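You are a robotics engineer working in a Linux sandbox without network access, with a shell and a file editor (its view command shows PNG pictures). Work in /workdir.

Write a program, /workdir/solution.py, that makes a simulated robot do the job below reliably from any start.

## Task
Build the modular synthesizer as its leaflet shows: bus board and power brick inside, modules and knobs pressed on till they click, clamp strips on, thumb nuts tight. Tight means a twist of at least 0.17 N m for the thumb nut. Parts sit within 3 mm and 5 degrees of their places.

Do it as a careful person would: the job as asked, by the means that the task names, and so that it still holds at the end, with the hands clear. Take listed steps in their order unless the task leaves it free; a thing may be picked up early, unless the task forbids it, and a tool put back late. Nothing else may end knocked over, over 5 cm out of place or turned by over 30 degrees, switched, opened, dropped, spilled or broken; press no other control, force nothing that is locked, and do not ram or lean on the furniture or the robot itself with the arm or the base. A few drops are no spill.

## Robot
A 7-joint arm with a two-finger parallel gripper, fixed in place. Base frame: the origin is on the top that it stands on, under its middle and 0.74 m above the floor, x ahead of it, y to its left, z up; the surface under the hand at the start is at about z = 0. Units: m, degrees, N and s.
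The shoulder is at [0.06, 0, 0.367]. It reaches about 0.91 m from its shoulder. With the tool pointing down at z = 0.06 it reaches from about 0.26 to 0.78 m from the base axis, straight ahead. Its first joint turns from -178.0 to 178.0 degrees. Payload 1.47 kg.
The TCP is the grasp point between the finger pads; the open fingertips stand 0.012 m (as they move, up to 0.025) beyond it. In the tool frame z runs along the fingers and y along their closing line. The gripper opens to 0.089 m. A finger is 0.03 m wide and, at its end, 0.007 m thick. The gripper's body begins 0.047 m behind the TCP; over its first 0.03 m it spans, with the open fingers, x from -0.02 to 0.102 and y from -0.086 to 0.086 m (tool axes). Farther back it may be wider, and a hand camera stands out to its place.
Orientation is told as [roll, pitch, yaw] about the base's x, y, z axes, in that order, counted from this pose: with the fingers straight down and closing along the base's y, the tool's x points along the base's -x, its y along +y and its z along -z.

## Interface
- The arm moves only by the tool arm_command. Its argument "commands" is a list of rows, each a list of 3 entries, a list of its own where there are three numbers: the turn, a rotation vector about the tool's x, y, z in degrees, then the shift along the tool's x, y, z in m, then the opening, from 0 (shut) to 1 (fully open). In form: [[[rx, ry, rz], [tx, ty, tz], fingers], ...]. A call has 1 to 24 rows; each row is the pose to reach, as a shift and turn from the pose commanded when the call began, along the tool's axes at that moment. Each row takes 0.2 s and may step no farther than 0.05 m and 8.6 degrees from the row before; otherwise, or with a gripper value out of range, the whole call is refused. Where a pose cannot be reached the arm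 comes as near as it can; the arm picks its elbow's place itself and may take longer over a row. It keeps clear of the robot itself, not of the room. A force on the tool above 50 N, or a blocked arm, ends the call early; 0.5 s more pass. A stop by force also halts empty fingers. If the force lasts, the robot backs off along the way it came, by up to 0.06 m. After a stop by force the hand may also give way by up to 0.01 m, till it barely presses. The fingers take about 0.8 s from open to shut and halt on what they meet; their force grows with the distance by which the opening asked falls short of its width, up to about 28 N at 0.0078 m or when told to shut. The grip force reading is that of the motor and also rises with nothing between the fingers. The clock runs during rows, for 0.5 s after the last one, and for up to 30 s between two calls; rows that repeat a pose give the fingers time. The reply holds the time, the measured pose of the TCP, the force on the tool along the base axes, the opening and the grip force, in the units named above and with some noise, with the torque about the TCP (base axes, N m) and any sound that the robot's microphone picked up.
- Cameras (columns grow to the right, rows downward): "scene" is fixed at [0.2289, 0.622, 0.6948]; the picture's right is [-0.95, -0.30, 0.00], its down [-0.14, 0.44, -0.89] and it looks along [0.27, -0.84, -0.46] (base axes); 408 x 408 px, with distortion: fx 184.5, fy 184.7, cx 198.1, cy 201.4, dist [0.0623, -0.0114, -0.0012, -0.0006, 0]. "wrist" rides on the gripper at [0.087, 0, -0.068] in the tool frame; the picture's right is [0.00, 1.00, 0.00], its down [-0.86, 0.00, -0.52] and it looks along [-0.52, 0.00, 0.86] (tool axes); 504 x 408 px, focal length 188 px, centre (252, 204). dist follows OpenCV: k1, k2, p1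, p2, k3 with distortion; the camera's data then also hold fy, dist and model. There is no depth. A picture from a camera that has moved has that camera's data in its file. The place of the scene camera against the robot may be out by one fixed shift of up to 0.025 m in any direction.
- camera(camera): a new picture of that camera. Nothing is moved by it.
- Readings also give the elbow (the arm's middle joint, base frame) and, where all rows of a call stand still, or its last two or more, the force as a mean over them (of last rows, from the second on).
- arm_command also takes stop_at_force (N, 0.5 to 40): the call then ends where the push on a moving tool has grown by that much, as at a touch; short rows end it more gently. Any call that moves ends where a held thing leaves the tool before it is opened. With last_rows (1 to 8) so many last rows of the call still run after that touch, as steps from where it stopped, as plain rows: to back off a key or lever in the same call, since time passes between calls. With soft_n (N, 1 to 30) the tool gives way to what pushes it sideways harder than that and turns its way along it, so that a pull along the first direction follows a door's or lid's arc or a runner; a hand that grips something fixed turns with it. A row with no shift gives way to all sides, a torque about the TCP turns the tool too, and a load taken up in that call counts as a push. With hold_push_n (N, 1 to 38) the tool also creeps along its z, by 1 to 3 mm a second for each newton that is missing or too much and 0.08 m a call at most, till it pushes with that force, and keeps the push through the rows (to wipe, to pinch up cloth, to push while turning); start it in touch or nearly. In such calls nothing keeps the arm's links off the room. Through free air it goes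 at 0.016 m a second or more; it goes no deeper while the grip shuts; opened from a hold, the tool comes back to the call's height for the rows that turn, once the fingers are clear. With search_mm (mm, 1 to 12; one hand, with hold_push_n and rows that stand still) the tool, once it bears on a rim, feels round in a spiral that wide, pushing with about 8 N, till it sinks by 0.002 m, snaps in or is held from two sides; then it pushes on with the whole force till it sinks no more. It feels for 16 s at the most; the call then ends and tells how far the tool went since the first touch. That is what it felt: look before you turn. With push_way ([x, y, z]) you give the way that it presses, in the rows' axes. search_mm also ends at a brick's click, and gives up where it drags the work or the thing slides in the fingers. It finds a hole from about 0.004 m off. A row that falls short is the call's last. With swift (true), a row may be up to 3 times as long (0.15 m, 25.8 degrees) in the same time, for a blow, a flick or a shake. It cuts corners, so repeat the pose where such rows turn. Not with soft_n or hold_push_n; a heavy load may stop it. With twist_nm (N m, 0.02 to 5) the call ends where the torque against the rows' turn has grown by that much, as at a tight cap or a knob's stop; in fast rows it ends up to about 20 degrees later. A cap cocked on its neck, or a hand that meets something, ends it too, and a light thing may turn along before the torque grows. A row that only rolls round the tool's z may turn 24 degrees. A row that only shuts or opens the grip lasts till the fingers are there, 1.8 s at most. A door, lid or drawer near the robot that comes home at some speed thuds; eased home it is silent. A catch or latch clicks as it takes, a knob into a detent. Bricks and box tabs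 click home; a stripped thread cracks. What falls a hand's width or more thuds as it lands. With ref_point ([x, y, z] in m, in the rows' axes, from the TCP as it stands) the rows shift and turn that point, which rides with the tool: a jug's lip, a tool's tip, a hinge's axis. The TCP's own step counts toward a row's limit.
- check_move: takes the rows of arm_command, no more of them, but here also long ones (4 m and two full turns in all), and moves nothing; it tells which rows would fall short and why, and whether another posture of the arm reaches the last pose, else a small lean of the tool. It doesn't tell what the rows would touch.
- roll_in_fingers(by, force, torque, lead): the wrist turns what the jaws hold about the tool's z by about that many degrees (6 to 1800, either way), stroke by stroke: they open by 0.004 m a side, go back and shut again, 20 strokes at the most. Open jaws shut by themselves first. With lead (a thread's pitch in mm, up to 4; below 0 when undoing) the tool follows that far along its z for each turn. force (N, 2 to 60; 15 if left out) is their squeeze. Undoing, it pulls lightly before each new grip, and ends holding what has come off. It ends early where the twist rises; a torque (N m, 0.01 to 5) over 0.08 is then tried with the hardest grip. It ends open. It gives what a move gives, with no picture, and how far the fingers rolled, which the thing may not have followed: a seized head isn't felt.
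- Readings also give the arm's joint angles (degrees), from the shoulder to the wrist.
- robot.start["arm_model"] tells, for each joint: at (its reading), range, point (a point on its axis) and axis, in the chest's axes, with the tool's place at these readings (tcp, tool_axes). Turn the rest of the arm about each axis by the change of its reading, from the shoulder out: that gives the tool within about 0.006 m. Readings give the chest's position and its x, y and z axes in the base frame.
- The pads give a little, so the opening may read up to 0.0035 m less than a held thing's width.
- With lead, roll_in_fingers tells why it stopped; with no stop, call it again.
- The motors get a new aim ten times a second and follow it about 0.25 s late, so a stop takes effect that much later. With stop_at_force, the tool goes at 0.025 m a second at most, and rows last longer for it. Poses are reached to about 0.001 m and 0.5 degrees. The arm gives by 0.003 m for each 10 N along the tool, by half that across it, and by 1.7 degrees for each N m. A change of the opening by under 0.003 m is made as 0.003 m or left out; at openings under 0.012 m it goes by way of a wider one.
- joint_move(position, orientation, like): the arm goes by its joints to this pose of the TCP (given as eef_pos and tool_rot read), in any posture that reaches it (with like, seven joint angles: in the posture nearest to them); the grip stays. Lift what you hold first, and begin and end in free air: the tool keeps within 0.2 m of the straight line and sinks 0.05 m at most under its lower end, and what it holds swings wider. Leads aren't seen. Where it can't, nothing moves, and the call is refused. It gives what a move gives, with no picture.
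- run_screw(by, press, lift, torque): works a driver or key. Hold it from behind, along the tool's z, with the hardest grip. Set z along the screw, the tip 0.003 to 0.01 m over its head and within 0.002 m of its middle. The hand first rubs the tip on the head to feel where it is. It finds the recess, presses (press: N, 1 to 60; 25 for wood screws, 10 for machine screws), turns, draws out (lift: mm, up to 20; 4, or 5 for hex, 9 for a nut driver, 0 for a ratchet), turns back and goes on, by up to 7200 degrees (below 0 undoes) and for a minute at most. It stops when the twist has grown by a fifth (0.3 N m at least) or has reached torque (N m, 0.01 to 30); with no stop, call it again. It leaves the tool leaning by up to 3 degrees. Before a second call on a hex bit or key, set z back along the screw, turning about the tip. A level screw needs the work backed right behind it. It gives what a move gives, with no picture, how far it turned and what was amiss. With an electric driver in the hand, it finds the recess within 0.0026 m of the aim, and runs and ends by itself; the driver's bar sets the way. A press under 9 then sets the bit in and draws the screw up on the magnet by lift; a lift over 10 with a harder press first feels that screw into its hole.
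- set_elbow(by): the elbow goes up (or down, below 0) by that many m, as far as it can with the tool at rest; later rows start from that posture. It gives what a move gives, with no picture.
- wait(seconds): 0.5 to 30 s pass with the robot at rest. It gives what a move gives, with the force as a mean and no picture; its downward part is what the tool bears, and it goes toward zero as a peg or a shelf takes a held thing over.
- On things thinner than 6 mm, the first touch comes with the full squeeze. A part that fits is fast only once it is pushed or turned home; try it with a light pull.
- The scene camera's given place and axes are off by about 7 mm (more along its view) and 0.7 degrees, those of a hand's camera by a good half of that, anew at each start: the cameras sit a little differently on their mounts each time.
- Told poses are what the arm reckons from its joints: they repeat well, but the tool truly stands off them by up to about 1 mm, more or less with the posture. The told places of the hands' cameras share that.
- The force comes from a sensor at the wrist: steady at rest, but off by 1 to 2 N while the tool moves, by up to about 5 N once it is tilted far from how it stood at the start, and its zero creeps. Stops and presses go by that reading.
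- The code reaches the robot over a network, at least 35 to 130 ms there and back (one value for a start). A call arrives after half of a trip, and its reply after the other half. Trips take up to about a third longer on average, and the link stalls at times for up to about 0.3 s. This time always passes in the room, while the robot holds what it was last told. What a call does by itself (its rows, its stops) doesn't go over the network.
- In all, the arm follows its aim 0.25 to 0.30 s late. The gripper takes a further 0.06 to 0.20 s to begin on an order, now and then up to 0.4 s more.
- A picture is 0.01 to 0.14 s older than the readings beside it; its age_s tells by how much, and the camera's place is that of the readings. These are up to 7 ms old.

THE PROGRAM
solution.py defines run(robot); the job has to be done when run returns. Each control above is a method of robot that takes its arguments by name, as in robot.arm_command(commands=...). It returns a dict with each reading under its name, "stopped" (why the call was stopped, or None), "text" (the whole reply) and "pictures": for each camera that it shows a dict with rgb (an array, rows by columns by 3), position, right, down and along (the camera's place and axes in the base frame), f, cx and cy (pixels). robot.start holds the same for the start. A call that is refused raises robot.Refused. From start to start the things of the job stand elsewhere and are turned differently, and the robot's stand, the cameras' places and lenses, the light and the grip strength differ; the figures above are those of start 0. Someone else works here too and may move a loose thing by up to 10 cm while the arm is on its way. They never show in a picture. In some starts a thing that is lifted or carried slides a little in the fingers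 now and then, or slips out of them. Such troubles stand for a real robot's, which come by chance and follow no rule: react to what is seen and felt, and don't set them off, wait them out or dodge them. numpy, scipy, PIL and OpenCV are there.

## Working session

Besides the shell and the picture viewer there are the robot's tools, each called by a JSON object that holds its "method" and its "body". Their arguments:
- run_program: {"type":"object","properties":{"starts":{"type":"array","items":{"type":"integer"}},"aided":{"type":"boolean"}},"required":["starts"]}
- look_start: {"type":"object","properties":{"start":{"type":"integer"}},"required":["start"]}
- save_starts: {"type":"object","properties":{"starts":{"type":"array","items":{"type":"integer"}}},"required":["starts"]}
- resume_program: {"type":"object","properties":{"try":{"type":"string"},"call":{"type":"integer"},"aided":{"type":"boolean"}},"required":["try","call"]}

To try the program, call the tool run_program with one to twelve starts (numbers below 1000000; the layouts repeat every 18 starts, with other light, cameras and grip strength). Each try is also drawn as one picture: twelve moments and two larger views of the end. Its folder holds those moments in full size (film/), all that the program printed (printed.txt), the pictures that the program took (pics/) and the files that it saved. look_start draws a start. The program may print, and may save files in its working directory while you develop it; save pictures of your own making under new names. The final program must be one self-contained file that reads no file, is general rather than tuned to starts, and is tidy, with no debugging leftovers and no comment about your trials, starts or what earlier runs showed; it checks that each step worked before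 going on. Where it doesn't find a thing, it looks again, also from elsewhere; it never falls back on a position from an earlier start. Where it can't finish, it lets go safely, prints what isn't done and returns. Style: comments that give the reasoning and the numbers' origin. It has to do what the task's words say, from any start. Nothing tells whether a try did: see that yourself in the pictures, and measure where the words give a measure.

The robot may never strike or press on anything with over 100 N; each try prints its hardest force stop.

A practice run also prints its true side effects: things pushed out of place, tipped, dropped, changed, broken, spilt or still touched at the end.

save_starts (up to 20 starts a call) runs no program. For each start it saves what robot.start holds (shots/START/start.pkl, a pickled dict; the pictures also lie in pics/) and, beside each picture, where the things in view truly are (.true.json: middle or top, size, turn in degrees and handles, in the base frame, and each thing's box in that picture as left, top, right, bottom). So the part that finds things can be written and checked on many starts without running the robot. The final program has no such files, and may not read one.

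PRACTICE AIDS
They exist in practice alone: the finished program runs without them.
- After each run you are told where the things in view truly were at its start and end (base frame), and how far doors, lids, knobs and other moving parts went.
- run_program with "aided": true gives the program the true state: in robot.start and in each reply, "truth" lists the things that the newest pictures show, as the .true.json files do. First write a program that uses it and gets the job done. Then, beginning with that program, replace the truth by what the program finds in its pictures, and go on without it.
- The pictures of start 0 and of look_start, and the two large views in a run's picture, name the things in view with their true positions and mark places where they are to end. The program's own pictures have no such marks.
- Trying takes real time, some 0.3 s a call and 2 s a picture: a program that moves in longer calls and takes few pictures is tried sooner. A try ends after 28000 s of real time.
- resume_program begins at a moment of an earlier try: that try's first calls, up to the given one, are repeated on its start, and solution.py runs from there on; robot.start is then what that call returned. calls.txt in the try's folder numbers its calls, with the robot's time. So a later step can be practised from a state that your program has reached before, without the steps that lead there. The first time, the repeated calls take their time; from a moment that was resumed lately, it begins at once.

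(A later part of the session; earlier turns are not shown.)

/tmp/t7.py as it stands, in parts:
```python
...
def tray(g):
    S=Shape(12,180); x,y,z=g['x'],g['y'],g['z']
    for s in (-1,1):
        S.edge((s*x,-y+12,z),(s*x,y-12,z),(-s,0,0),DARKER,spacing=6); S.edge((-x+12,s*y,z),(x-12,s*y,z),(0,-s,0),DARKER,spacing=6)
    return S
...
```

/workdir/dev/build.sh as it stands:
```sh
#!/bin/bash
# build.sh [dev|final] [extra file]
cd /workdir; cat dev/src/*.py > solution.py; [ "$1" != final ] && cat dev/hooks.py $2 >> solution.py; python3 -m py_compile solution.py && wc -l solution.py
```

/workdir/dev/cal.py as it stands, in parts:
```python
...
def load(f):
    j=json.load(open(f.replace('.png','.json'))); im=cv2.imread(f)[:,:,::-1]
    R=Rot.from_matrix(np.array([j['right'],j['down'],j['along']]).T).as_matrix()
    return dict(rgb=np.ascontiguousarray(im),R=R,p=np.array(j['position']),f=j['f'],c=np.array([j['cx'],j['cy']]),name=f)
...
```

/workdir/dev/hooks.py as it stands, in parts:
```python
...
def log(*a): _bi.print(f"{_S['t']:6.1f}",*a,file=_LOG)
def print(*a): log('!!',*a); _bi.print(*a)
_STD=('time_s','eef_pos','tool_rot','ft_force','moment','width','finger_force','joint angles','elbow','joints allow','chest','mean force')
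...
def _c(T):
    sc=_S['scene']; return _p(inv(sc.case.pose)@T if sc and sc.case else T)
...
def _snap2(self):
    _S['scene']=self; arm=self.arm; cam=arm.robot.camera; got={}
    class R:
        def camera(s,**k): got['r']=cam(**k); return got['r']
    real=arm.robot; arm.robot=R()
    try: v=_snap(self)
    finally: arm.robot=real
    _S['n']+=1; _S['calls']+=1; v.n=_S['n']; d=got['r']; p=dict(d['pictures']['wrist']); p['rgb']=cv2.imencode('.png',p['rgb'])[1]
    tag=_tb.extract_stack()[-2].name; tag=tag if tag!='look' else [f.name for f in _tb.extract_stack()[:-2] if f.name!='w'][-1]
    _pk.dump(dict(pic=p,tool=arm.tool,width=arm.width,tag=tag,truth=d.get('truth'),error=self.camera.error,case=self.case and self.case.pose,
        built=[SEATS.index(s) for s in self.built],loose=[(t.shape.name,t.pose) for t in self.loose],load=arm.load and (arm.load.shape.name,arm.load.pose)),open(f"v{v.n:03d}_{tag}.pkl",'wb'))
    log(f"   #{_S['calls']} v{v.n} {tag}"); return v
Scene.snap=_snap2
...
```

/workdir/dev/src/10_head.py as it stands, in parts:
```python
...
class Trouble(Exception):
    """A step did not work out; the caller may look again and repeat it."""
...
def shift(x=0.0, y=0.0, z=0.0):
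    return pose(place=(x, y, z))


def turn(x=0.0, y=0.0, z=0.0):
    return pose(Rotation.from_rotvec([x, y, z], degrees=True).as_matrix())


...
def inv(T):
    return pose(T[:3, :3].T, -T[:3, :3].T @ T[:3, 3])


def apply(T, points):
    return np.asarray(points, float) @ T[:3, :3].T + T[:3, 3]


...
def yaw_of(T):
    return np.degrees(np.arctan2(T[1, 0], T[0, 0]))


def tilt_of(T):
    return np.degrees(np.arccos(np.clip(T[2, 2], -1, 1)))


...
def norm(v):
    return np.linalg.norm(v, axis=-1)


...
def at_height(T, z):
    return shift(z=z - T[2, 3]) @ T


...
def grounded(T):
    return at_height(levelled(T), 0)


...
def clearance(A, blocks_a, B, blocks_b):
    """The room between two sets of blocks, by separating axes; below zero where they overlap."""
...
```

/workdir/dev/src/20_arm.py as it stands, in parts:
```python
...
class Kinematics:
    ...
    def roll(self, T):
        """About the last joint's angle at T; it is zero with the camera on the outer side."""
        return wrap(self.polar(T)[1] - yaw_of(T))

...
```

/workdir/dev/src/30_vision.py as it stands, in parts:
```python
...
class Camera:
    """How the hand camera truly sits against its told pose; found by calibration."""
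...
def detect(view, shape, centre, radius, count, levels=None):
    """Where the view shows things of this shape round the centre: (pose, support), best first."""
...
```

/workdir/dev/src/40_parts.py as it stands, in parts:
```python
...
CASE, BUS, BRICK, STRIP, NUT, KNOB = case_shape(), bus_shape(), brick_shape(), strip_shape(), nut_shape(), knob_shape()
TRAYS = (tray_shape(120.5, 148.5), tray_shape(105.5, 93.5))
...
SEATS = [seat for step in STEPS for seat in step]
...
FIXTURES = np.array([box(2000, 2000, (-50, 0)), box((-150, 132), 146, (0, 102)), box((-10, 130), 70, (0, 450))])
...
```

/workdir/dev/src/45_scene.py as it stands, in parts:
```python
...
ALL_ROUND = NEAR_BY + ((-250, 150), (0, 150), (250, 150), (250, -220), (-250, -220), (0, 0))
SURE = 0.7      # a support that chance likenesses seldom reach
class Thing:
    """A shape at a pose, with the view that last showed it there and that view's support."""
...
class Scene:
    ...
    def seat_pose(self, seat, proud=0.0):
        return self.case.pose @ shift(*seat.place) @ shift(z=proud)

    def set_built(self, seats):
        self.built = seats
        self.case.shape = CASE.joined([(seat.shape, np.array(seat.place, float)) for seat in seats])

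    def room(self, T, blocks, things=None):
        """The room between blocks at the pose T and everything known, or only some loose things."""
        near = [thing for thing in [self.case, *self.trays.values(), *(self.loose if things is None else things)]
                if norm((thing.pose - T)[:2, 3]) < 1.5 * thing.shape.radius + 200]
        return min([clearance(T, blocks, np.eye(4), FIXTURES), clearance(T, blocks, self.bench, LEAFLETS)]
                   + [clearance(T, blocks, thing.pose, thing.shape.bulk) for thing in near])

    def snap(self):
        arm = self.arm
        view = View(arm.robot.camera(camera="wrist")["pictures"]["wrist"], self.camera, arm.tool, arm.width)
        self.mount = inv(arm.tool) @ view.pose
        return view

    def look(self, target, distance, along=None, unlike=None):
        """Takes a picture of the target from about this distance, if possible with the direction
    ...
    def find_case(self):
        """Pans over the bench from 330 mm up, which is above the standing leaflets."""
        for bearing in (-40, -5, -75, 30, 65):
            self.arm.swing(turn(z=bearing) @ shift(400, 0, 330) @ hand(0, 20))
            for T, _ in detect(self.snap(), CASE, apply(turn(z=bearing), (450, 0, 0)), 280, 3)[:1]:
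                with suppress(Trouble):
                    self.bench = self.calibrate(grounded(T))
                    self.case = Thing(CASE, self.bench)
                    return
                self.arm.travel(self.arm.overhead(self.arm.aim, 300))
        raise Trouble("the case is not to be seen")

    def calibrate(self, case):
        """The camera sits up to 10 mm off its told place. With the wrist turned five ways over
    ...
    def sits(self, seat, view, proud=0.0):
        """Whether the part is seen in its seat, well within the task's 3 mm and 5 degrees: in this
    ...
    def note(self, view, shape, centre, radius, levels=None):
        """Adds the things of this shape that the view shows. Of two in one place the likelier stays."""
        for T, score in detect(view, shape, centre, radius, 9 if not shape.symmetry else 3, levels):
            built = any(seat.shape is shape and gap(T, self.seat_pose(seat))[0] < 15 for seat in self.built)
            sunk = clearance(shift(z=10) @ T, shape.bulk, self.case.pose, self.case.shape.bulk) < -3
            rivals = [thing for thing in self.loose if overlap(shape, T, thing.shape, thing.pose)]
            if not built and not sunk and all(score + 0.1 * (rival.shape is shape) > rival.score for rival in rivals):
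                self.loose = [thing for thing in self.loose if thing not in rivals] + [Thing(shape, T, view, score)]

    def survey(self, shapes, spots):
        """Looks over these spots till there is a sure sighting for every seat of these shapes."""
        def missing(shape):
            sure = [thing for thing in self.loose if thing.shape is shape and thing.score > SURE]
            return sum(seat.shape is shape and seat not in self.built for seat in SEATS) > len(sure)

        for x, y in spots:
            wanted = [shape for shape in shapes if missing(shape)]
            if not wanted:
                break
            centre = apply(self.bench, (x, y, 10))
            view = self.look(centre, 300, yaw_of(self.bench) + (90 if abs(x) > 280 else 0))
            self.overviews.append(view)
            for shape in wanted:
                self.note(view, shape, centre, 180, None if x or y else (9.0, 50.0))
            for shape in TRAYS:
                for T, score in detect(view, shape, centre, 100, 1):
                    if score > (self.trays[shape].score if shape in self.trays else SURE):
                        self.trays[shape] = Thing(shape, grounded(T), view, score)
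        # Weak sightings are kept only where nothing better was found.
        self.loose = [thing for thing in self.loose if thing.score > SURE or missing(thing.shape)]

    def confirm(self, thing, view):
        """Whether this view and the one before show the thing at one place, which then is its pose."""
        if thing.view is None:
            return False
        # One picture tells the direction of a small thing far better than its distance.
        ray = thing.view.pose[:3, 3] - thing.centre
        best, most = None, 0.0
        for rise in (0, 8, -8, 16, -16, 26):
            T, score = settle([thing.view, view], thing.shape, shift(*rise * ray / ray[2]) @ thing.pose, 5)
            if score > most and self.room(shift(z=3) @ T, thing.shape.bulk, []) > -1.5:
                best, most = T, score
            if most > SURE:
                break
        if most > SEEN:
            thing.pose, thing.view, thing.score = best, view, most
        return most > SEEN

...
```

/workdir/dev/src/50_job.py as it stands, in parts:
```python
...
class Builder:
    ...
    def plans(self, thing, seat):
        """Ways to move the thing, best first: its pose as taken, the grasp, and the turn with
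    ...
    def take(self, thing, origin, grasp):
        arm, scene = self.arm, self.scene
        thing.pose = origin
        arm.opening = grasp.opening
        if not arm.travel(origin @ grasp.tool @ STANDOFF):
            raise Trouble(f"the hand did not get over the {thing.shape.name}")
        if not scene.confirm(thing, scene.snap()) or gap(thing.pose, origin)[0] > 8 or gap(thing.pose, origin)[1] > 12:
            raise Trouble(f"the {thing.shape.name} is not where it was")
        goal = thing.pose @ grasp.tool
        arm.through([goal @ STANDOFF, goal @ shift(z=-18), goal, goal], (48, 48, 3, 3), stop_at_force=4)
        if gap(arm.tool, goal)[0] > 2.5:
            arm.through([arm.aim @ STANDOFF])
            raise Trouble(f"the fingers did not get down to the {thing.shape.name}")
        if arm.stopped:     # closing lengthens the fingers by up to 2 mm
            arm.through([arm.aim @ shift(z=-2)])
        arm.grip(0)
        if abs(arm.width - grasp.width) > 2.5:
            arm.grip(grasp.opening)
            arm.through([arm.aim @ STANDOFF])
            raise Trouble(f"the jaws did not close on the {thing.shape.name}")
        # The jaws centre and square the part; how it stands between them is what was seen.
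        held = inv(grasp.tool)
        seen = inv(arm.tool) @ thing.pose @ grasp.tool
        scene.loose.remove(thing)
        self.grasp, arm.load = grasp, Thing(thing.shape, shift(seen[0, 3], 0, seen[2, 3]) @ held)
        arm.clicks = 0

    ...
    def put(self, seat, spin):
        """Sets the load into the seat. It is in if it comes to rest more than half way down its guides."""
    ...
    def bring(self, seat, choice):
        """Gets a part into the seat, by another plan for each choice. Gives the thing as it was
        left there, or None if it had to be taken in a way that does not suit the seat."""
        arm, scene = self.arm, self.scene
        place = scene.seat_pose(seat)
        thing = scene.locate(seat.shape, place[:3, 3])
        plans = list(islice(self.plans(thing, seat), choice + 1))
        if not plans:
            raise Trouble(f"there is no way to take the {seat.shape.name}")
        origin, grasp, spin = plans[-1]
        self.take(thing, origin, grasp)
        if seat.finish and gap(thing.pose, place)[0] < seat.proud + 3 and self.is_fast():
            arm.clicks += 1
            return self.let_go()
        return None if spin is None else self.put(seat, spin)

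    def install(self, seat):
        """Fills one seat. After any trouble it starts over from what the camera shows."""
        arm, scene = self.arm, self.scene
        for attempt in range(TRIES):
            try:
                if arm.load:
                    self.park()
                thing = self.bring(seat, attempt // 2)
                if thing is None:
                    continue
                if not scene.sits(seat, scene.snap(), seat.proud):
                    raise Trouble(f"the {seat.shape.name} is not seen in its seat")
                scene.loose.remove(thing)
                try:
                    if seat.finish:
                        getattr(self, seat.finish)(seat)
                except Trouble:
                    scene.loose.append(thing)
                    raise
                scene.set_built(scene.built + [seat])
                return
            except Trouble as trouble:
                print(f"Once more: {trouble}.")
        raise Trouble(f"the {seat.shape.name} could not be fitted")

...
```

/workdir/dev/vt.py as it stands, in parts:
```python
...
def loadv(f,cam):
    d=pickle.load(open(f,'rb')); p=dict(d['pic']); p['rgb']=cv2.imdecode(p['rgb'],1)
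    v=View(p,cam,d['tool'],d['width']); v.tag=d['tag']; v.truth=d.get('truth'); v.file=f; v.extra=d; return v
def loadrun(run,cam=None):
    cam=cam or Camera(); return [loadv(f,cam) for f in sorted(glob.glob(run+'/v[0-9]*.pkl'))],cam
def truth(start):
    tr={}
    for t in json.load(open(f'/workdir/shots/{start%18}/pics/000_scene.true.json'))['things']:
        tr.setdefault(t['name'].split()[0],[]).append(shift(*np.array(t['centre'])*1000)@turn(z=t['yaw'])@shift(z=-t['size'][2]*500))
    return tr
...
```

```bash
cd /workdir; cat > dev/sub.py <<'EOF'
def sub(p,*pairs):
    p=p if '/' in p else __import__('glob').glob(f'/workdir/dev/src/{p}*')[0]
    s=open(p).read()
    for a,b in zip(pairs[::2],pairs[1::2]):
        assert s.count(a)==1,(p,a,s.count(a)); s=s.replace(a,b)
    open(p,'w').write(s)
EOF
python3 - <<'EOF'
exec(open('/workdir/dev/sub.py').read())
sub('45','''    def snap(self):''','''    def is_sunk(self, shape, T, doubt):
        """Whether a thing would reach into the table, a tray or the case even if it lay `doubt` higher."""
        walls = [(np.eye(4), FIXTURES), (self.case.pose, np.array(self.case.shape.blocks))]
        walls += [(tray.pose, tray.shape.bulk) for tray in self.trays.values()]
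        return any(clearance(shift(z=doubt) @ T, shape.bulk, *wall) < -1.5 for wall in walls)

    def snap(self):''',
'''            sunk = clearance(shift(z=10) @ T, shape.bulk, self.case.pose, self.case.shape.bulk) < -3
''','',
'''            if not built and not sunk and all(score + 0.1 * (rival.shape is shape) > rival.score for rival in rivals):
''','''            likelier = all(score + 0.1 * (rival.shape is shape) > rival.score for rival in rivals)
            if likelier and not built and not self.is_sunk(shape, T, 12):
''',
'if score > most and self.room(shift(z=3) @ T, thing.shape.bulk, []) > -1.5:','if score > most and not self.is_sunk(thing.shape, T, 3):',
'''            for shape in wanted:
                self.note(view, shape, centre, 180, None if x or y else (9.0, 50.0))
            for shape in TRAYS:
                for T, score in detect(view, shape, centre, 100, 1):
                    if score > (self.trays[shape].score if shape in self.trays else SURE):
                        self.trays[shape] = Thing(shape, grounded(T), view, score)
''','''            for shape in TRAYS:
                for T, score in detect(view, shape, centre, 110, 1):
                    if score > SURE:
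                        self.trays[shape] = Thing(shape, grounded(T), view, score)
            for shape in wanted:
                self.note(view, shape, centre, 180, None if x or y else (9.0, 50.0))
''',
'(-40, -5, -75, 30, 65):','(-40, -5, -75, 30, 65, -40):',
'''            for T, _ in detect(self.snap(), CASE, apply(turn(z=bearing), (450, 0, 0)), 280, 3)[:1]:
                with suppress(Trouble):
                    self.bench = self.calibrate(grounded(T))
''','''            found = detect(self.snap(), CASE, apply(turn(z=bearing), (450, 0, 0)), 280, 3)
            if found and found[0][1] > 0.6:
                with suppress(Trouble):
                    self.bench = self.calibrate(grounded(found[0][0]))
''','def room(self, T, blocks, things=None):','def room(self, T, blocks, loose=None):','self.loose if things is None else things','self.loose if loose is None else loose')
sub('50','''        return None if spin is None else self.put(seat, spin)
''','''        if spin is None:
            return None
        thing = self.put(seat, spin)
        if not scene.sits(seat, scene.snap(), seat.proud):
            raise Trouble(f"the {seat.shape.name} is not seen in its seat")
        return thing
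''','''                if not scene.sits(seat, scene.snap(), seat.proud):
                    raise Trouble(f"the {seat.shape.name} is not seen in its seat")
                scene.loose.remove(thing)''','''                scene.loose.remove(thing)''')
EOF
cat > /tmp/p.py <<'EOF'
exec(open('/workdir/dev/vt.py').read())
vs,cam=loadrun('runs/008_start0'); mount=inv(vs[3].extra['tool'])@vs[3].pose
for run in sorted(glob.glob('runs/00[78]_start*')):
    v=loadv(sorted(glob.glob(run+'/v0*'))[0],Camera()); print(run,v.tag,[round(float(s),2) for T,s in detect(v,CASE,apply(turn(z=-40),(450,0,0)),280,3)])
for s in (0,2,4,8,10,12):
    d=pickle.load(open(f'shots/{s}/start.pkl','rb')); B=Builder(type('R',(),dict(start=d))); sc=B.scene; tr=truth(s); C=tr['synthesizer'][0]; sc.case=Thing(CASE,C); sc.bench=C; sc.mount=mount
    got=[]; B.arm.travel=lambda T: got.append(T); sc.snap=lambda: None
    key={'bus board':'bus','power brick':'power','clamp strip':'clamp'}
    for S in dict.fromkeys(x.shape for x in SEATS):
        if S.symmetry: sc.loose+=[Thing(S,T) for T in tr.get(key.get(S.name,S.name.split()[0]),[])]
    N=min(tr['thumb'],key=lambda T:norm((T-C)[:2,3])); N=shift(*N[:3,3])@turn(z=yaw_of(N))
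    sc.loose+=[Thing(NUT,N@shift(50*k)) for k in range(4)]+[Thing(KNOB,N@shift(50*k,-55)) for k in range(3)]+[Thing(KNOB,N@shift(50*k,-110)) for k in range(4)]
    sc.trays={0:Thing(TRAYS[1],at_height(N@shift(75,-55),0)),1:Thing(TRAYS[0],at_height(tr['red'][0]@shift(-2,72),0))}
    o=[]; t0=time.time()
    for x,y in ALL_ROUND:
        try: sc.look(apply(C,(x,y,10)),300,yaw_of(C)+(90 if abs(x)>280 else 0)); o.append(f"T{180-tilt_of(got[-1]):.0f}z{got[-1][2,3]:.0f}")
        except Trouble: o.append('NOLOOK')
    for seat in SEATS:
        L=[t for t in sc.loose if t.shape is seat.shape]
        if L:
            t=min(L,key=lambda t:norm(t.centre-sc.seat_pose(seat)[:3,3]))
            try: sc.look(t.centre,max(150,1.4*t.shape.radius)); lk=f"L{180-tilt_of(got[-1]):.0f}"
            except Trouble: lk='NOLOOK'
            p=next(B.plans(t,seat),None); sc.loose.remove(t)
            if p is None: o.append(seat.shape.name[:3]+':NONE')
            else:
                o.append(f"{seat.shape.name[:3]}:{lk}/{180-tilt_of(p[1].tool):.0f}/w{p[1].width}+{p[1].opening-p[1].width}/j{B.arm.kin.roll(p[0]@p[1].tool):.0f}"+(':PARK' if p[2] is None else f">{B.arm.kin.roll(sc.seat_pose(seat)@p[2]@p[1].tool):.0f}"))
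        sc.set_built(sc.built+[seat])
    print(s,round(time.time()-t0),' '.join(o))
EOF
python3 /tmp/p.py
```

```text
runs/007_start0 over [0.9]
runs/007_start14 over [0.83]
runs/007_start2 over [0.89]
runs/007_start8 over [0.95]
runs/008_start0 find_case [0.89]
runs/008_start14 find_case [0.83]
runs/008_start4 find_case [0.89]
runs/008_start8 find_case [0.95]
0 4 T0z235 T0z235 T0z235 T0z235 T0z235 T15z226 T0z235 T15z225 T0z235 bus:L0/0/w10+10/j-52>-70 pow:L0/0/w50+10/j55>-64 red:L0/18/w22+10/j24>20 blu:L0/10/w10+10/j-77>-69 yel:L0/0/w10+10/j105>113 gre:L15/25/w22+10/j12>26 whi:L15/39/w22+10/j22>29 cla:L0/0/w16+10/j27>16 cla:L0/0/w16+10/j31>29 thu:L0/0/w24+10/j37>13 thu:L0/10/w24+10/j-30>-6 thu:L15/10/w24+10/j101>23 thu:L15/18/w24+10/j56>-21 kno:L0/10/w20+10/j46>-67 kno:L0/10/w20+10/j53>107 kno:L0/0/w20+10/j-6>-72 kno:L0/0/w20+10/j0>-63 kno:L0/10/w20+10/j-26>-71 kno:L0/0/w20+10/j-6>-69 kno:L0/10/w20+10/j65>114
2 5 T0z235 T0z235 T0z235 T0z235 T0z235 T15z226 T0z235 T0z235 T0z235 bus:L0/0/w10+10/j-24>-65 pow:L0/0/w50+10/j-56>-58 red:L0/10/w10+10/j-59>-67 blu:L0/0/w10+10/j110>116 yel:L0/0/w10+10/j113>118 gre:L0/10/w22+10/j18>31 whi:L15/32/w22+10/j28>36 cla:L0/0/w16+10/j42>19 cla:L0/0/w16+10/j45>34 thu:L0/10/w24+10/j31>16 thu:L15/10/w24+10/j101>47 thu:L15/18/w24+10/j-3>30 thu:L15/25/w24+10/j59>-17 kno:L0/10/w20+10/j54>-63 kno:L0/10/w20+10/j61>110 kno:L0/10/w20+10/j-26>-68 kno:L0/0/w20+10/j-6>-58 kno:L0/10/w20+10/j-29>-66 kno:L0/0/w20+10/j4>-63 kno:L0/10/w20+10/j75>120
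4 4 T0z235 T0z235 T0z235 T0z235 T0z235 T15z225 T0z235 T0z235 T0z235 bus:L0/0/w10+10/j-30>-69 pow:L0/0/w50+10/j15>-62 red:L0/0/w10+10/j118>110 blu:L0/0/w10+10/j107>112 yel:L0/0/w10+10/j-21>115 gre:L0/10/w22+10/j15>27 whi:L15/25/w22+10/j25>31 cla:L0/0/w16+10/j44>15 cla:L0/0/w16+10/j48>30 thu:L0/10/w24+10/j-136>12 thu:L15/18/w24+10/j-4>43 thu:L15/25/w24+10/j-2>24 thu:L15/25/w24+10/j62>25 kno:L0/10/w20+10/j54>-66 kno:L0/10/w20+10/j60>107 kno:L0/10/w20+10/j-26>-72 kno:L0/0/w20+10/j-6>-61 kno:L0/10/w20+10/j-28>-70 kno:L0/0/w20+10/j5>-68 kno:L0/10/w20+10/j77>116
8 7 T0z235 T0z235 T0z235 T0z235 T0z235 T15z227 T0z235 T15z225 T0z235 bus:L0/0/w10+10/j-58>-71 pow:L0/0/w50+10/j-64>-65 red:L0/10/w22+10/j23>18 blu:L0/0/w10+10/j103>110 yel:L0/0/w10+10/j92>112 gre:L15/18/w22+10/j12>24 whi:L15/39/w22+10/j21>27 cla:L0/0/w16+10/j32>14 cla:L0/0/w16+10/j36>27 thu:L0/10/w24+6/j-54>11 thu:L15/18/w24+10/j-15>38 thu:L15/18/w24+10/j-17>20 thu:L15/39/w24+10/j-70>52 kno:L0/10/w20+10/j53>-68 kno:L0/10/w20+10/j46>105 kno:L0/10/w20+10/j-20>-74 kno:L0/0/w20+10/j1>-64 kno:L0/10/w20+10/j7>-72 kno:L0/0/w20+10/j-3>-71 kno:L0/10/w20+10/j68>112
10 6 T0z235 T0z235 T0z235 T0z235 T0z235 T15z312 T0z235 T0z235 T0z235 bus:L0/0/w10+10/j-34>-70 pow:L0/25/w50+6/j109>-63 red:L0/0/w10+10/j114>110 blu:L0/0/w10+10/j103>112 yel:L0/0/w10+10/j105>114 gre:L0/10/w22+10/j12>27 whi:L15/18/w22+10/j22>31 cla:L0/0/w16+10/j40>15 cla:L0/0/w16+10/j44>30 thu:L0/10/w24+10/j-136>12 thu:L15/18/w24+10/j-4>43 thu:L15/25/w24+10/j-2>23 thu:L15/25/w24+10/j62>24 kno:L0/10/w20+10/j53>-66 kno:L0/10/w20+10/j60>106 kno:L0/10/w20+10/j-26>-73 kno:L0/0/w20+10/j-6>-62 kno:L0/10/w20+10/j-28>-71 kno:L0/0/w20+10/j5>-68 kno:L0/10/w20+10/j77>115
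12 4 T0z235 T0z235 T0z235 T0z235 T0z235 T15z225 T0z235 T0z235 T0z235 bus:L0/0/w10+10/j-40>-69 pow:L0/0/w50+10/j26>-62 red:L0/0/w10+10/j114>110 blu:L0/0/w10+10/j103>112 yel:L0/0/w10+10/j9>115 gre:L0/10/w22+10/j12>27 whi:L15/18/w22+10/j22>31 cla:L0/0/w16+10/j35>15 cla:L0/0/w16+10/j39>30 thu:L0/10/w24+10/j-136>12 thu:L15/18/w24+10/j-4>43 thu:L15/25/w24+10/j-2>24 thu:L15/25/w24+10/j62>25 kno:L0/10/w20+10/j53>-66 kno:L0/10/w20+10/j60>107 kno:L0/10/w20+10/j-26>-72 kno:L0/0/w20+10/j-6>-61 kno:L0/10/w20+10/j-28>-70 kno:L0/0/w20+10/j5>-68 kno:L0/10/w20+10/j77>116
```

```bash
cd /workdir; python3 - <<'EOF'
exec(open('/workdir/dev/sub.py').read())
sub('dev/hooks.py','''    log(f"   #{_S['calls']} v{v.n} {tag}"); return v''','''    tr=d.get('truth') or []; tr=tr['things'] if isinstance(tr,dict) else tr
    odd=[f"{t['name']} tilt {t['tilt']} "+_c(shift(*np.array(t['centre'])*1000)@turn(z=t['yaw'])) for t in tr if t.get('tilt',0)>8 and 'centre' in t and t['name'].split()[-1] in('module','nut','knob','strip','brick','board') and (self.built or t['tilt']>50)]
    log(f"   #{_S['calls']} v{v.n} {tag}",*odd); return v''',
"def print(*a): log('!!',*a); _bi.print(*a)","def print(*a): log('!!',*a); a[0].startswith('Once') or _bi.print(*a)")
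EOF
dev/build.sh dev
```

```text
1503 solution.py
```

{"method": "run_program", "body": {"starts": [18,19,20,21,22,23,26,28,30,32], "aided": true}}

```text
start 18: the program ran to its end; ended at 1340 s after 496 calls; force stops 0; side effects: none; picture: runs/010_start18/film.png
truly, at the start (base frame, m): synthesizer case middle [0.474, -0.163, 0.034], turned 135.0 degrees; bus board middle [0.68, 0.005, 0.016], turned -38.0 degrees; power brick middle [0.711, -0.249, 0.013], turned -166.0 degrees; clamp strip middle [0.608, -0.056, 0.022], turned 142.0 degrees; clamp strip middle [0.579, -0.093, 0.022], turned 142.0 degrees; red oscillator module middle [0.776, -0.28, 0.026], turned 135.0 degrees; blue filter module middle [0.676, -0.38, 0.026], turned 135.0 degrees; yellow envelope module middle [0.622, -0.327, 0.026], turned 135.0 degrees; white mixer module middle [0.83, -0.334, 0.026], turned 135.0 degrees; green delay module middle [0.73, -0.434, 0.026], turned 135.0 degrees; thumb nut middle [0.309, -0.033, 0.011], turned 135.0 degrees; thumb nut middle [0.274, 0.002, 0.011], turned 135.0 degrees; thumb nut middle [0.238, 0.038, 0.011], turned 135.0 degrees; thumb nut middle [0.203, 0.073, 0.011], turned 135.0 degrees; encoder knob middle [0.387, 0.045, 0.013], turned 135.0 degrees; encoder knob middle [0.351, 0.08, 0.013], turned 135.0 degrees
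truly, at the end (base frame, m): synthesizer case middle [0.276, -0.051, 0.034], turned 166.0 degrees; clamp strip middle [0.292, 0.005, 0.054], turned 166.0 degrees; clamp strip middle [0.262, -0.107, 0.054], turned 165.0 degrees; red oscillator module middle [0.355, -0.071, 0.05], turned 166.0 degrees; blue filter module middle [0.316, -0.061, 0.05], turned 165.0 degrees; yellow envelope module middle [0.276, -0.051, 0.05], turned 165.0 degrees; white mixer module middle [0.197, -0.031, 0.05], turned 165.0 degrees; green delay module middle [0.237, -0.041, 0.05], turned 165.0 degrees; thumb nut middle [0.173, 0.036, 0.064], turned -149.0 degrees; thumb nut middle [0.38, -0.138, 0.064], turned 120.0 degrees; encoder knob middle [0.293, 0.101, 0.013], turned 99.0 degrees; encoder knob middle [0.285, 0.15, 0.013], turned 101.0 degrees; encoder knob middle [0.23, 0.14, 0.013], turned 98.0 degrees; encoder knob middle [0.276, 0.199, 0.013], turned 101.0 degrees; encoder knob middle [0.267, 0.248, 0.013], turned 100.0 degrees; encoder knob middle [0.24, 0.09, 0.013], turned 102.0 degrees
Stopped: the thumb nut could not be fitted.
Not fitted: thumb nut, thumb nut, knob, knob, knob, knob, knob, knob, knob

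start 19: the program ran to its end; ended at 1433 s after 432 calls; force stops 0; side effects: none; picture: runs/010_start19/film.png
truly, at the start (base frame, m): synthesizer case middle [0.474, -0.163, 0.034], turned 135.0 degrees; bus board middle [0.724, -0.042, 0.02], turned 118.0 degrees; power brick middle [0.722, -0.227, 0.013], turned 135.0 degrees; clamp strip middle [0.621, -0.034, 0.022], turned 134.0 degrees; clamp strip middle [0.588, -0.066, 0.022], turned 134.0 degrees; red oscillator module middle [0.776, -0.28, 0.026], turned 135.0 degrees; blue filter module middle [0.676, -0.38, 0.026], turned 135.0 degrees; yellow envelope module middle [0.622, -0.327, 0.026], turned 135.0 degrees; white mixer module middle [0.83, -0.334, 0.026], turned 135.0 degrees; green delay module middle [0.73, -0.434, 0.026], turned 135.0 degrees; thumb nut middle [0.301, -0.031, 0.011], turned 135.0 degrees; thumb nut middle [0.266, 0.005, 0.011], turned 135.0 degrees; thumb nut middle [0.231, 0.041, 0.011], turned 135.0 degrees; thumb nut middle [0.196, 0.076, 0.011], turned 135.0 degrees; encoder knob middle [0.379, 0.046, 0.013], turned 135.0 degrees; encoder knob middle [0.344, 0.082, 0.013], turned 135.0 degrees
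truly, at the end (base frame, m): synthesizer case middle [0.473, -0.163, 0.034], turned 135.0 degrees; bus board middle [0.455, -0.181, 0.019], turned 135.0 degrees; power brick middle [0.492, -0.144, 0.017], turned 135.0 degrees; clamp strip middle [0.433, -0.204, 0.053], turned 135.0 degrees; clamp strip middle [0.515, -0.122, 0.053], turned 135.0 degrees; red oscillator module middle [0.531, -0.22, 0.05], turned 135.0 degrees; blue filter module middle [0.502, -0.191, 0.05], turned 135.0 degrees; yellow envelope module middle [0.473, -0.163, 0.05], turned 135.0 degrees; white mixer module middle [0.416, -0.105, 0.05], turned 135.0 degrees; green delay module middle [0.445, -0.134, 0.05], turned 135.0 degrees; thumb nut middle [0.519, -0.29, 0.064], turned 117.0 degrees; thumb nut middle [0.601, -0.208, 0.064], turned 40.0 degrees; thumb nut middle [0.428, -0.035, 0.064], turned 178.0 degrees; thumb nut middle [0.346, -0.117, 0.064], turned 86.0 degrees; encoder knob middle [0.508, -0.244, 0.06], turned 42.0 degrees; encoder knob middle [0.497, -0.139, 0.06], turned -179.0 degrees
The synthesizer is built.

start 20: the program ran to its end; ended at 1440 s after 441 calls; force stops 0; side effects: none; picture: runs/010_start20/film.png
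truly, at the start (base frame, m): synthesizer case middle [0.44, -0.121, 0.034], turned 134.0 degrees; bus board middle [0.642, 0.032, 0.022], turned 117.0 degrees; power brick middle [0.701, -0.207, 0.013], turned 128.0 degrees; clamp strip middle [0.572, -0.017, 0.022], turned 131.0 degrees; clamp strip middle [0.537, -0.048, 0.022], turned 131.0 degrees; red oscillator module middle [0.749, -0.266, 0.026], turned 128.0 degrees; blue filter module middle [0.636, -0.353, 0.026], turned 128.0 degrees; yellow envelope module middle [0.59, -0.293, 0.026], turned 128.0 degrees; white mixer module middle [0.795, -0.327, 0.026], turned 128.0 degrees; green delay module middle [0.683, -0.413, 0.026], turned 128.0 degrees; thumb nut middle [0.274, 0.002, 0.011], turned 135.0 degrees; thumb nut middle [0.238, 0.038, 0.011], turned 135.0 degrees; thumb nut middle [0.203, 0.073, 0.011], turned 135.0 degrees; thumb nut middle [0.168, 0.108, 0.011], turned 135.0 degrees; encoder knob middle [0.351, 0.08, 0.013], turned 135.0 degrees; encoder knob middle [0.316, 0.115, 0.013], turned 135.0 degrees
truly, at the end (base frame, m): synthesizer case middle [0.44, -0.121, 0.034], turned 134.0 degrees; bus board middle [0.422, -0.14, 0.019], turned 134.0 degrees; power brick middle [0.459, -0.103, 0.017], turned 134.0 degrees; clamp strip middle [0.399, -0.162, 0.053], turned 134.0 degrees; clamp strip middle [0.482, -0.081, 0.054], turned 135.0 degrees; red oscillator module middle [0.497, -0.18, 0.05], turned 134.0 degrees; blue filter module middle [0.468, -0.15, 0.05], turned 134.0 degrees; yellow envelope module middle [0.44, -0.121, 0.05], turned 134.0 degrees; white mixer module middle [0.383, -0.063, 0.05], turned 134.0 degrees; green delay module middle [0.411, -0.092, 0.05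], turned 134.0 degrees; thumb nut middle [0.484, -0.249, 0.064], turned 102.0 degrees; thumb nut middle [0.396, 0.007, 0.064], turned 161.0 degrees; thumb nut middle [0.313, -0.074, 0.064], turned 41.0 degrees; thumb nut middle [0.567, -0.168, 0.065], turned 128.0 degrees; encoder knob middle [0.473, -0.203, 0.06], turned 42.0 degrees; encoder knob middle [0.445, -0.173, 0.06], turned 178.0 degrees
The synthesizer is built.

start 21: the program ran to its end; ended at 975 s after 273 calls; force stops 0; side effects: none; picture: runs/010_start21/film.png
truly, at the start (base frame, m): synthesizer case middle [0.474, -0.163, 0.034], turned 135.0 degrees; bus board middle [0.64, -0.013, 0.025], turned 132.0 degrees; power brick middle [0.747, -0.216, 0.013], turned 120.0 degrees; clamp strip middle [0.599, -0.05, 0.022], turned 132.0 degrees; clamp strip middle [0.564, -0.082, 0.022], turned 132.0 degrees; red oscillator module middle [0.776, -0.28, 0.026], turned 135.0 degrees; blue filter module middle [0.676, -0.38, 0.026], turned 135.0 degrees; yellow envelope module middle [0.622, -0.327, 0.026], turned 135.0 degrees; white mixer module middle [0.83, -0.334, 0.026], turned 135.0 degrees; green delay module middle [0.73, -0.434, 0.026], turned 135.0 degrees; thumb nut middle [0.308, -0.035, 0.011], turned 136.0 degrees; thumb nut middle [0.272, -0.001, 0.011], turned 136.0 degrees; thumb nut middle [0.236, 0.034, 0.011], turned 136.0 degrees; thumb nut middle [0.2, 0.068, 0.011], turned 136.0 degrees; encoder knob middle [0.384, 0.044, 0.013], turned 136.0 degrees; encoder knob middle [0.348, 0.079, 0.013], turned 136.0 degrees
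truly, at the end (base frame, m): synthesizer case middle [0.472, -0.161, 0.034], turned 135.0 degrees; clamp strip middle [0.431, -0.202, 0.053], turned 135.0 degrees; clamp strip middle [0.513, -0.121, 0.054], turned 135.0 degrees; red oscillator module middle [0.529, -0.219, 0.05], turned 135.0 degrees; blue filter module middle [0.5, -0.19, 0.05], turned 135.0 degrees; yellow envelope module middle [0.472, -0.161, 0.05], turned 135.0 degrees; white mixer module middle [0.414, -0.104, 0.05], turned 134.0 degrees; green delay module middle [0.443, -0.132, 0.05], turned 135.0 degrees; thumb nut middle [0.517, -0.288, 0.064], turned 121.0 degrees; thumb nut middle [0.527, -0.038, 0.018], turned -12.0 degrees; thumb nut middle [0.426, -0.034, 0.065], turned 179.0 degrees; thumb nut middle [0.344, -0.116, 0.064], turned 47.0 degrees; encoder knob middle [0.384, 0.044, 0.013], turned 136.0 degrees; encoder knob middle [0.348, 0.079, 0.013], turned 136.0 degrees; encoder knob middle [0.31, 0.039, 0.013], turned 136.0 degrees; encoder knob middle [0.312, 0.113, 0.013], turned 136.0 degrees
Stopped: the thumb nut could not be fitted.
Stopped: a pose is out of reach.
Not fitted: thumb nut, knob, knob, knob, knob, knob, knob, knob

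start 22: the program ran to its end; ended at 2160 s after 727 calls; force stops 0; side effects: none; picture: runs/010_start22/film.png
truly, at the start (base frame, m): synthesizer case middle [0.22, -0.35, 0.034], turned 90.0 degrees; bus board middle [0.46, -0.436, 0.017], turned 73.0 degrees; power brick middle [0.346, -0.587, 0.013], turned 11.0 degrees; clamp strip middle [0.404, -0.328, 0.022], turned 87.0 degrees; clamp strip middle [0.357, -0.326, 0.022], turned 87.0 degrees; red oscillator module middle [0.361, -0.653, 0.026], turned 87.0 degrees; blue filter module middle [0.219, -0.647, 0.026], turned 87.0 degrees; yellow envelope module middle [0.045, -0.567, 0.022], turned -161.0 degrees; white mixer module middle [0.357, -0.729, 0.026], turned 87.0 degrees; green delay module middle [0.215, -0.723, 0.026], turned 87.0 degrees; thumb nut middle [0.195, -0.142, 0.011], turned 90.0 degrees; thumb nut middle [0.195, -0.092, 0.011], turned 90.0 degrees; thumb nut middle [0.195, -0.042, 0.011], turned 90.0 degrees; thumb nut middle [0.195, 0.008, 0.011], turned 90.0 degrees; encoder knob middle [0.305, -0.142, 0.013], turned 90.0 degrees; encoder knob middle [0.305, -0.092, 0.013], turned 90.0 degrees
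truly, at the end (base frame, m): synthesizer case middle [0.218, -0.348, 0.034], turned 90.0 degrees; clamp strip middle [0.16, -0.349, 0.053], turned 90.0 degrees; clamp strip middle [0.276, -0.348, 0.053], turned 89.0 degrees; red oscillator module middle [0.218, -0.429, 0.05], turned 90.0 degrees; blue filter module middle [0.218, -0.388, 0.05], turned 90.0 degrees; yellow envelope module middle [0.218, -0.348, 0.05], turned 89.0 degrees; white mixer module middle [0.218, -0.266, 0.05], turned 89.0 degrees; green delay module middle [0.218, -0.307, 0.05], turned 90.0 degrees; thumb nut middle [0.159, -0.469, 0.064], turned -91.0 degrees; thumb nut middle [0.275, -0.47, 0.064], turned 58.0 degrees; thumb nut middle [0.276, -0.226, 0.064], turned -2.0 degrees; thumb nut middle [0.16, -0.225, 0.064], turned 41.0 degrees; encoder knob middle [0.177, -0.411, 0.058], turned 80.0 degrees; encoder knob middle [0.185, -0.388, 0.06], turned 103.0 degrees; encoder knob middle [0.185, -0.429, 0.06], turned 36.0 degrees; encoder knob middle [0.185, -0.347, 0.06], turned 107.0 degrees
Stopped: the knob could not be fitted.
Not fitted: knob

start 23: the program ran to its end; ended at 934 s after 275 calls; force stops 0; side effects: none; picture: runs/010_start23/film.png
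truly, at the start (base frame, m): synthesizer case middle [0.474, -0.163, 0.034], turned 135.0 degrees; bus board middle [0.533, 0.115, 0.016], turned -54.0 degrees; power brick middle [0.746, -0.178, 0.013], turned -113.0 degrees; clamp strip middle [0.597, -0.02, 0.022], turned 143.0 degrees; clamp strip middle [0.568, -0.057, 0.022], turned 143.0 degrees; red oscillator module middle [0.775, -0.266, 0.026], turned 135.0 degrees; blue filter module middle [0.676, -0.367, 0.026], turned 135.0 degrees; yellow envelope module middle [0.622, -0.314, 0.026], turned 135.0 degrees; white mixer module middle [0.83, -0.32, 0.026], turned 135.0 degrees; green delay module middle [0.73, -0.421, 0.026], turned 135.0 degrees; thumb nut middle [0.294, -0.04, 0.011], turned 132.0 degrees; thumb nut middle [0.261, -0.003, 0.011], turned 132.0 degrees; thumb nut middle [0.228, 0.034, 0.011], turned 132.0 degrees; thumb nut middle [0.195, 0.072, 0.011], turned 132.0 degrees; encoder knob middle [0.376, 0.033, 0.013], turned 132.0 degrees; encoder knob middle [0.343, 0.07, 0.013], turned 132.0 degrees
truly, at the end (base frame, m): synthesizer case middle [0.473, -0.162, 0.034], turned 135.0 degrees; clamp strip middle [0.433, -0.204, 0.053], turned 135.0 degrees; clamp strip middle [0.514, -0.122, 0.054], turned 135.0 degrees; red oscillator module middle [0.531, -0.22, 0.05], turned 135.0 degrees; blue filter module middle [0.502, -0.191, 0.05], turned 135.0 degrees; yellow envelope module middle [0.473, -0.162, 0.05], turned 135.0 degrees; white mixer module middle [0.415, -0.105, 0.05], turned 135.0 degrees; green delay module middle [0.444, -0.134, 0.05], turned 135.0 degrees; thumb nut middle [0.519, -0.29, 0.064], turned 115.0 degrees; thumb nut middle [0.485, 0.005, 0.013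], turned 156.0 degrees; thumb nut middle [0.427, -0.035, 0.064], turned 122.0 degrees; thumb nut middle [0.346, -0.118, 0.064], turned 104.0 degrees; encoder knob middle [0.376, 0.033, 0.013], turned 132.0 degrees; encoder knob middle [0.343, 0.07, 0.013], turned 132.0 degrees; encoder knob middle [0.302, 0.034, 0.013], turned 132.0 degrees; encoder knob middle [0.31, 0.107, 0.013], turned 132.0 degrees
Stopped: the thumb nut could not be fitted.
Stopped: a pose is out of reach.
Not fitted: thumb nut, knob, knob, knob, knob, knob, knob, knob

start 26: the program ran to its end; ended at 1851 s after 658 calls; force stops 0; side effects: none; picture: runs/010_start26/film.png
truly, at the start (base frame, m): synthesizer case middle [0.22, -0.4, 0.034], turned 90.0 degrees; bus board middle [0.472, -0.314, 0.012], turned 111.0 degrees; power brick middle [0.359, -0.62, 0.013], turned 90.0 degrees; clamp strip middle [0.389, -0.414, 0.022], turned 91.0 degrees; clamp strip middle [0.342, -0.415, 0.022], turned 91.0 degrees; red oscillator module middle [0.36, -0.696, 0.026], turned 90.0 degrees; blue filter module middle [0.218, -0.695, 0.026], turned 90.0 degrees; yellow envelope module middle [0.214, -0.608, 0.026], turned 102.0 degrees; white mixer module middle [0.359, -0.772, 0.026], turned 90.0 degrees; green delay module middle [0.217, -0.771, 0.026], turned 90.0 degrees; thumb nut middle [0.167, -0.191, 0.011], turned 84.0 degrees; thumb nut middle [0.172, -0.142, 0.011], turned 84.0 degrees; thumb nut middle [0.177, -0.092, 0.011], turned 84.0 degrees; thumb nut middle [0.182, -0.042, 0.011], turned 84.0 degrees; encoder knob middle [0.276, -0.203, 0.013], turned 84.0 degrees; encoder knob middle [0.281, -0.153, 0.013], turned 84.0 degrees
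truly, at the end (base frame, m): synthesizer case middle [0.216, -0.388, 0.034], turned 89.0 degrees; bus board middle [0.191, -0.388, 0.019], turned 88.0 degrees; power brick middle [0.243, -0.389, 0.017], turned 89.0 degrees; clamp strip middle [0.158, -0.388, 0.053], turned 89.0 degrees; clamp strip middle [0.275, -0.39, 0.053], turned 89.0 degrees; red oscillator module middle [0.214, -0.47, 0.05], turned 88.0 degrees; blue filter module middle [0.215, -0.429, 0.05], turned 88.0 degrees; yellow envelope module middle [0.216, -0.388, 0.05], turned 88.0 degrees; white mixer module middle [0.218, -0.306, 0.05], turned 88.0 degrees; green delay module middle [0.217, -0.347, 0.05], turned 88.0 degrees; thumb nut middle [0.155, -0.509, 0.064], turned -26.0 degrees; thumb nut middle [0.277, -0.267, 0.064], turned 25.0 degrees; thumb nut middle [0.161, -0.265, 0.064], turned -10.0 degrees; thumb nut middle [0.271, -0.511, 0.064], turned -51.0 degrees; encoder knob middle [0.247, -0.47, 0.06], turned 173.0 degrees; encoder knob middle [0.249, -0.389, 0.06], turned 127.0 degrees
Stopped: the knob could not be fitted.
Not fitted: knob

start 28: the program ran to its end; ended at 1210 s after 564 calls; force stops 0; side effects: none; picture: runs/010_start28/film.png
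truly, at the start (base frame, m): synthesizer case middle [0.226, -0.339, 0.034], turned 92.0 degrees; bus board middle [0.476, -0.331, 0.025], turned 85.0 degrees; power brick middle [0.356, -0.587, 0.013], turned 98.0 degrees; clamp strip middle [0.405, -0.339, 0.022], turned 90.0 degrees; clamp strip middle [0.358, -0.339, 0.022], turned 90.0 degrees; red oscillator module middle [0.351, -0.647, 0.026], turned 90.0 degrees; blue filter module middle [0.209, -0.647, 0.026], turned 90.0 degrees; yellow envelope module middle [0.209, -0.571, 0.026], turned 90.0 degrees; white mixer module middle [0.351, -0.723, 0.026], turned 90.0 degrees; green delay module middle [0.209, -0.723, 0.026], turned 90.0 degrees; thumb nut middle [0.195, -0.142, 0.011], turned 90.0 degrees; thumb nut middle [0.195, -0.092, 0.011], turned 90.0 degrees; thumb nut middle [0.195, -0.042, 0.011], turned 90.0 degrees; thumb nut middle [0.195, 0.008, 0.011], turned 90.0 degrees; encoder knob middle [0.305, -0.142, 0.013], turned 90.0 degrees; encoder knob middle [0.305, -0.092, 0.013], turned 90.0 degrees
truly, at the end (base frame, m): synthesizer case middle [0.226, -0.339, 0.034], turned 92.0 degrees; clamp strip middle [0.419, -0.342, 0.026], turned 87.0 degrees; clamp strip middle [0.168, -0.343, 0.054], turned 92.0 degrees; red oscillator module middle [0.229, -0.421, 0.05], turned 92.0 degrees; blue filter module middle [0.228, -0.38, 0.05], turned 92.0 degrees; yellow envelope module middle [0.226, -0.339, 0.05], turned 92.0 degrees; white mixer module middle [0.223, -0.258, 0.05], turned 92.0 degrees; green delay module middle [0.224, -0.298, 0.05], turned 92.0 degrees; thumb nut middle [0.195, -0.142, 0.011], turned 90.0 degrees; encoder knob middle [0.305, -0.142, 0.013], turned 90.0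 degrees; encoder knob middle [0.25, -0.142, 0.013], turned 90.0 degrees; module tray middle [0.28, -0.647, 0.007], turned 90.0 degrees; polishing cloth middle [-0.021, -0.737, 0.017], its own corners [[0.013, -0.85, 0.003], [0.02, -0.748, 0.001], [-0.121, -0.697, 0.001], [0.033, -0.715, 0.001]], 29% lying open; synthesizer leaflet middle [-0.25, -0.591, 0.133], turned 92.0 degrees; strip rest middle [0.414, -0.339, 0.009], turned 90.0 degrees; knob tray middle [0.25, -0.067, 0.006], turned 90.0 degrees
Stopped: the clamp strip could not be fitted.
Not fitted: clamp strip, thumb nut, thumb nut, thumb nut, thumb nut, knob, knob, knob, knob, knob, knob, knob

start 30: the program ran to its end; ended at 325 s after 140 calls; force stops 0; side effects: none; picture: runs/010_start30/film.png
truly, at the start (base frame, m): synthesizer case middle [0.22, -0.35, 0.034], turned 90.0 degrees; bus board middle [0.509, -0.474, 0.01], turned 83.0 degrees; power brick middle [0.323, -0.547, 0.013], turned 0.0 degrees; clamp strip middle [0.406, -0.352, 0.022], turned 94.0 degrees; clamp strip middle [0.359, -0.355, 0.022], turned 94.0 degrees; red oscillator module middle [0.351, -0.647, 0.026], turned 90.0 degrees; blue filter module middle [0.209, -0.647, 0.026], turned 90.0 degrees; yellow envelope module middle [0.087, -0.597, 0.022], turned 174.0 degrees; white mixer module middle [0.351, -0.723, 0.026], turned 90.0 degrees; green delay module middle [0.209, -0.723, 0.026], turned 90.0 degrees; thumb nut middle [0.195, -0.142, 0.011], turned 90.0 degrees; thumb nut middle [0.195, -0.092, 0.011], turned 90.0 degrees; thumb nut middle [0.195, -0.042, 0.011], turned 90.0 degrees; encoder knob middle [0.305, -0.142, 0.013], turned 90.0 degrees; encoder knob middle [0.305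, -0.092, 0.013], turned 90.0 degrees; encoder knob middle [0.305, -0.042, 0.013], turned 90.0 degrees
truly, at the end (base frame, m): synthesizer case middle [0.22, -0.35, 0.034], turned 90.0 degrees; bus board middle [0.194, -0.35, 0.019], turned 90.0 degrees; power brick middle [0.323, -0.547, 0.013], turned 0.0 degrees; clamp strip middle [0.406, -0.352, 0.022], turned 94.0 degrees; clamp strip middle [0.359, -0.355, 0.022], turned 94.0 degrees; red oscillator module middle [0.351, -0.647, 0.026], turned 90.0 degrees; blue filter module middle [0.209, -0.647, 0.026], turned 90.0 degrees; yellow envelope module middle [0.087, -0.597, 0.022], turned 174.0 degrees; white mixer module middle [0.351, -0.723, 0.026], turned 90.0 degrees; green delay module middle [0.209, -0.723, 0.026], turned 90.0 degrees; thumb nut middle [0.195, -0.142, 0.011], turned 90.0 degrees; thumb nut middle [0.195, -0.092, 0.011], turned 90.0 degrees; thumb nut middle [0.195, -0.042, 0.011], turned 90.0 degrees; thumb nut middle [0.195, 0.008, 0.011], turned 90.0 degrees; encoder knob middle [0.305, -0.142, 0.013], turned 90.0 degrees; encoder knob middle [0.305, -0.092, 0.013], turned 90.0 degrees
Stopped: the power brick could not be fitted.
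Not fitted: power brick, red module, blue module, yellow module, green module, white module, clamp strip, clamp strip, thumb nut, thumb nut, thumb nut, thumb nut, knob, knob, knob, knob, knob, knob, knob

start 32: the program ran to its end; ended at 2015 s after 808 calls; force stops 0; side effects: none; picture: runs/010_start32/film.png
truly, at the start (base frame, m): synthesizer case middle [0.22, -0.35, 0.034], turned 90.0 degrees; bus board middle [0.488, -0.42, 0.019], turned -95.0 degrees; power brick middle [0.392, -0.581, 0.013], turned 133.0 degrees; clamp strip middle [0.401, -0.373, 0.022], turned 92.0 degrees; clamp strip middle [0.354, -0.375, 0.022], turned 92.0 degrees; red oscillator module middle [0.351, -0.647, 0.026], turned 90.0 degrees; blue filter module middle [0.209, -0.647, 0.026], turned 90.0 degrees; yellow envelope module middle [0.209, -0.571, 0.026], turned 90.0 degrees; white mixer module middle [0.351, -0.723, 0.026], turned 90.0 degrees; green delay module middle [0.209, -0.723, 0.026], turned 90.0 degrees; thumb nut middle [0.195, -0.142, 0.011], turned 90.0 degrees; thumb nut middle [0.195, -0.092, 0.011], turned 90.0 degrees; thumb nut middle [0.195, -0.042, 0.011], turned 90.0 degrees; thumb nut middle [0.195, 0.008, 0.011], turned 90.0 degrees; encoder knob middle [0.305, -0.142, 0.013], turned 90.0 degrees; encoder knob middle [0.305, -0.092, 0.013], turned 90.0 degrees
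truly, at the end (base frame, m): synthesizer case middle [0.219, -0.35, 0.034], turned 90.0 degrees; clamp strip middle [0.162, -0.351, 0.053], turned 90.0 degrees; clamp strip middle [0.278, -0.351, 0.054], turned 89.0 degrees; red oscillator module middle [0.219, -0.432, 0.05], turned 90.0 degrees; blue filter module middle [0.219, -0.391, 0.05], turned 89.0 degrees; yellow envelope module middle [0.219, -0.35, 0.05], turned 89.0 degrees; white mixer module middle [0.22, -0.268, 0.05], turned 90.0 degrees; green delay module middle [0.22, -0.309, 0.05], turned 89.0 degrees; thumb nut middle [0.162, -0.228, 0.064], turned -79.0 degrees; thumb nut middle [0.278, -0.228, 0.065], turned 19.0 degrees; thumb nut middle [-0.003, -0.416, 0.012], turned -149.0 degrees; thumb nut middle [0.161, -0.472, 0.064], turned -57.0 degrees; encoder knob middle [0.305, -0.142, 0.013], turned 90.0 degrees; encoder knob middle [0.305, -0.092, 0.013], turned 90.0 degrees; encoder knob middle [0.25, -0.092, 0.013], turned 90.0 degrees; encoder knob middle [0.305, -0.042, 0.013], turned 90.0 degrees
Stopped: the thumb nut could not be fitted.
Not fitted: thumb nut, knob, knob, knob, knob, knob, knob, knob
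```

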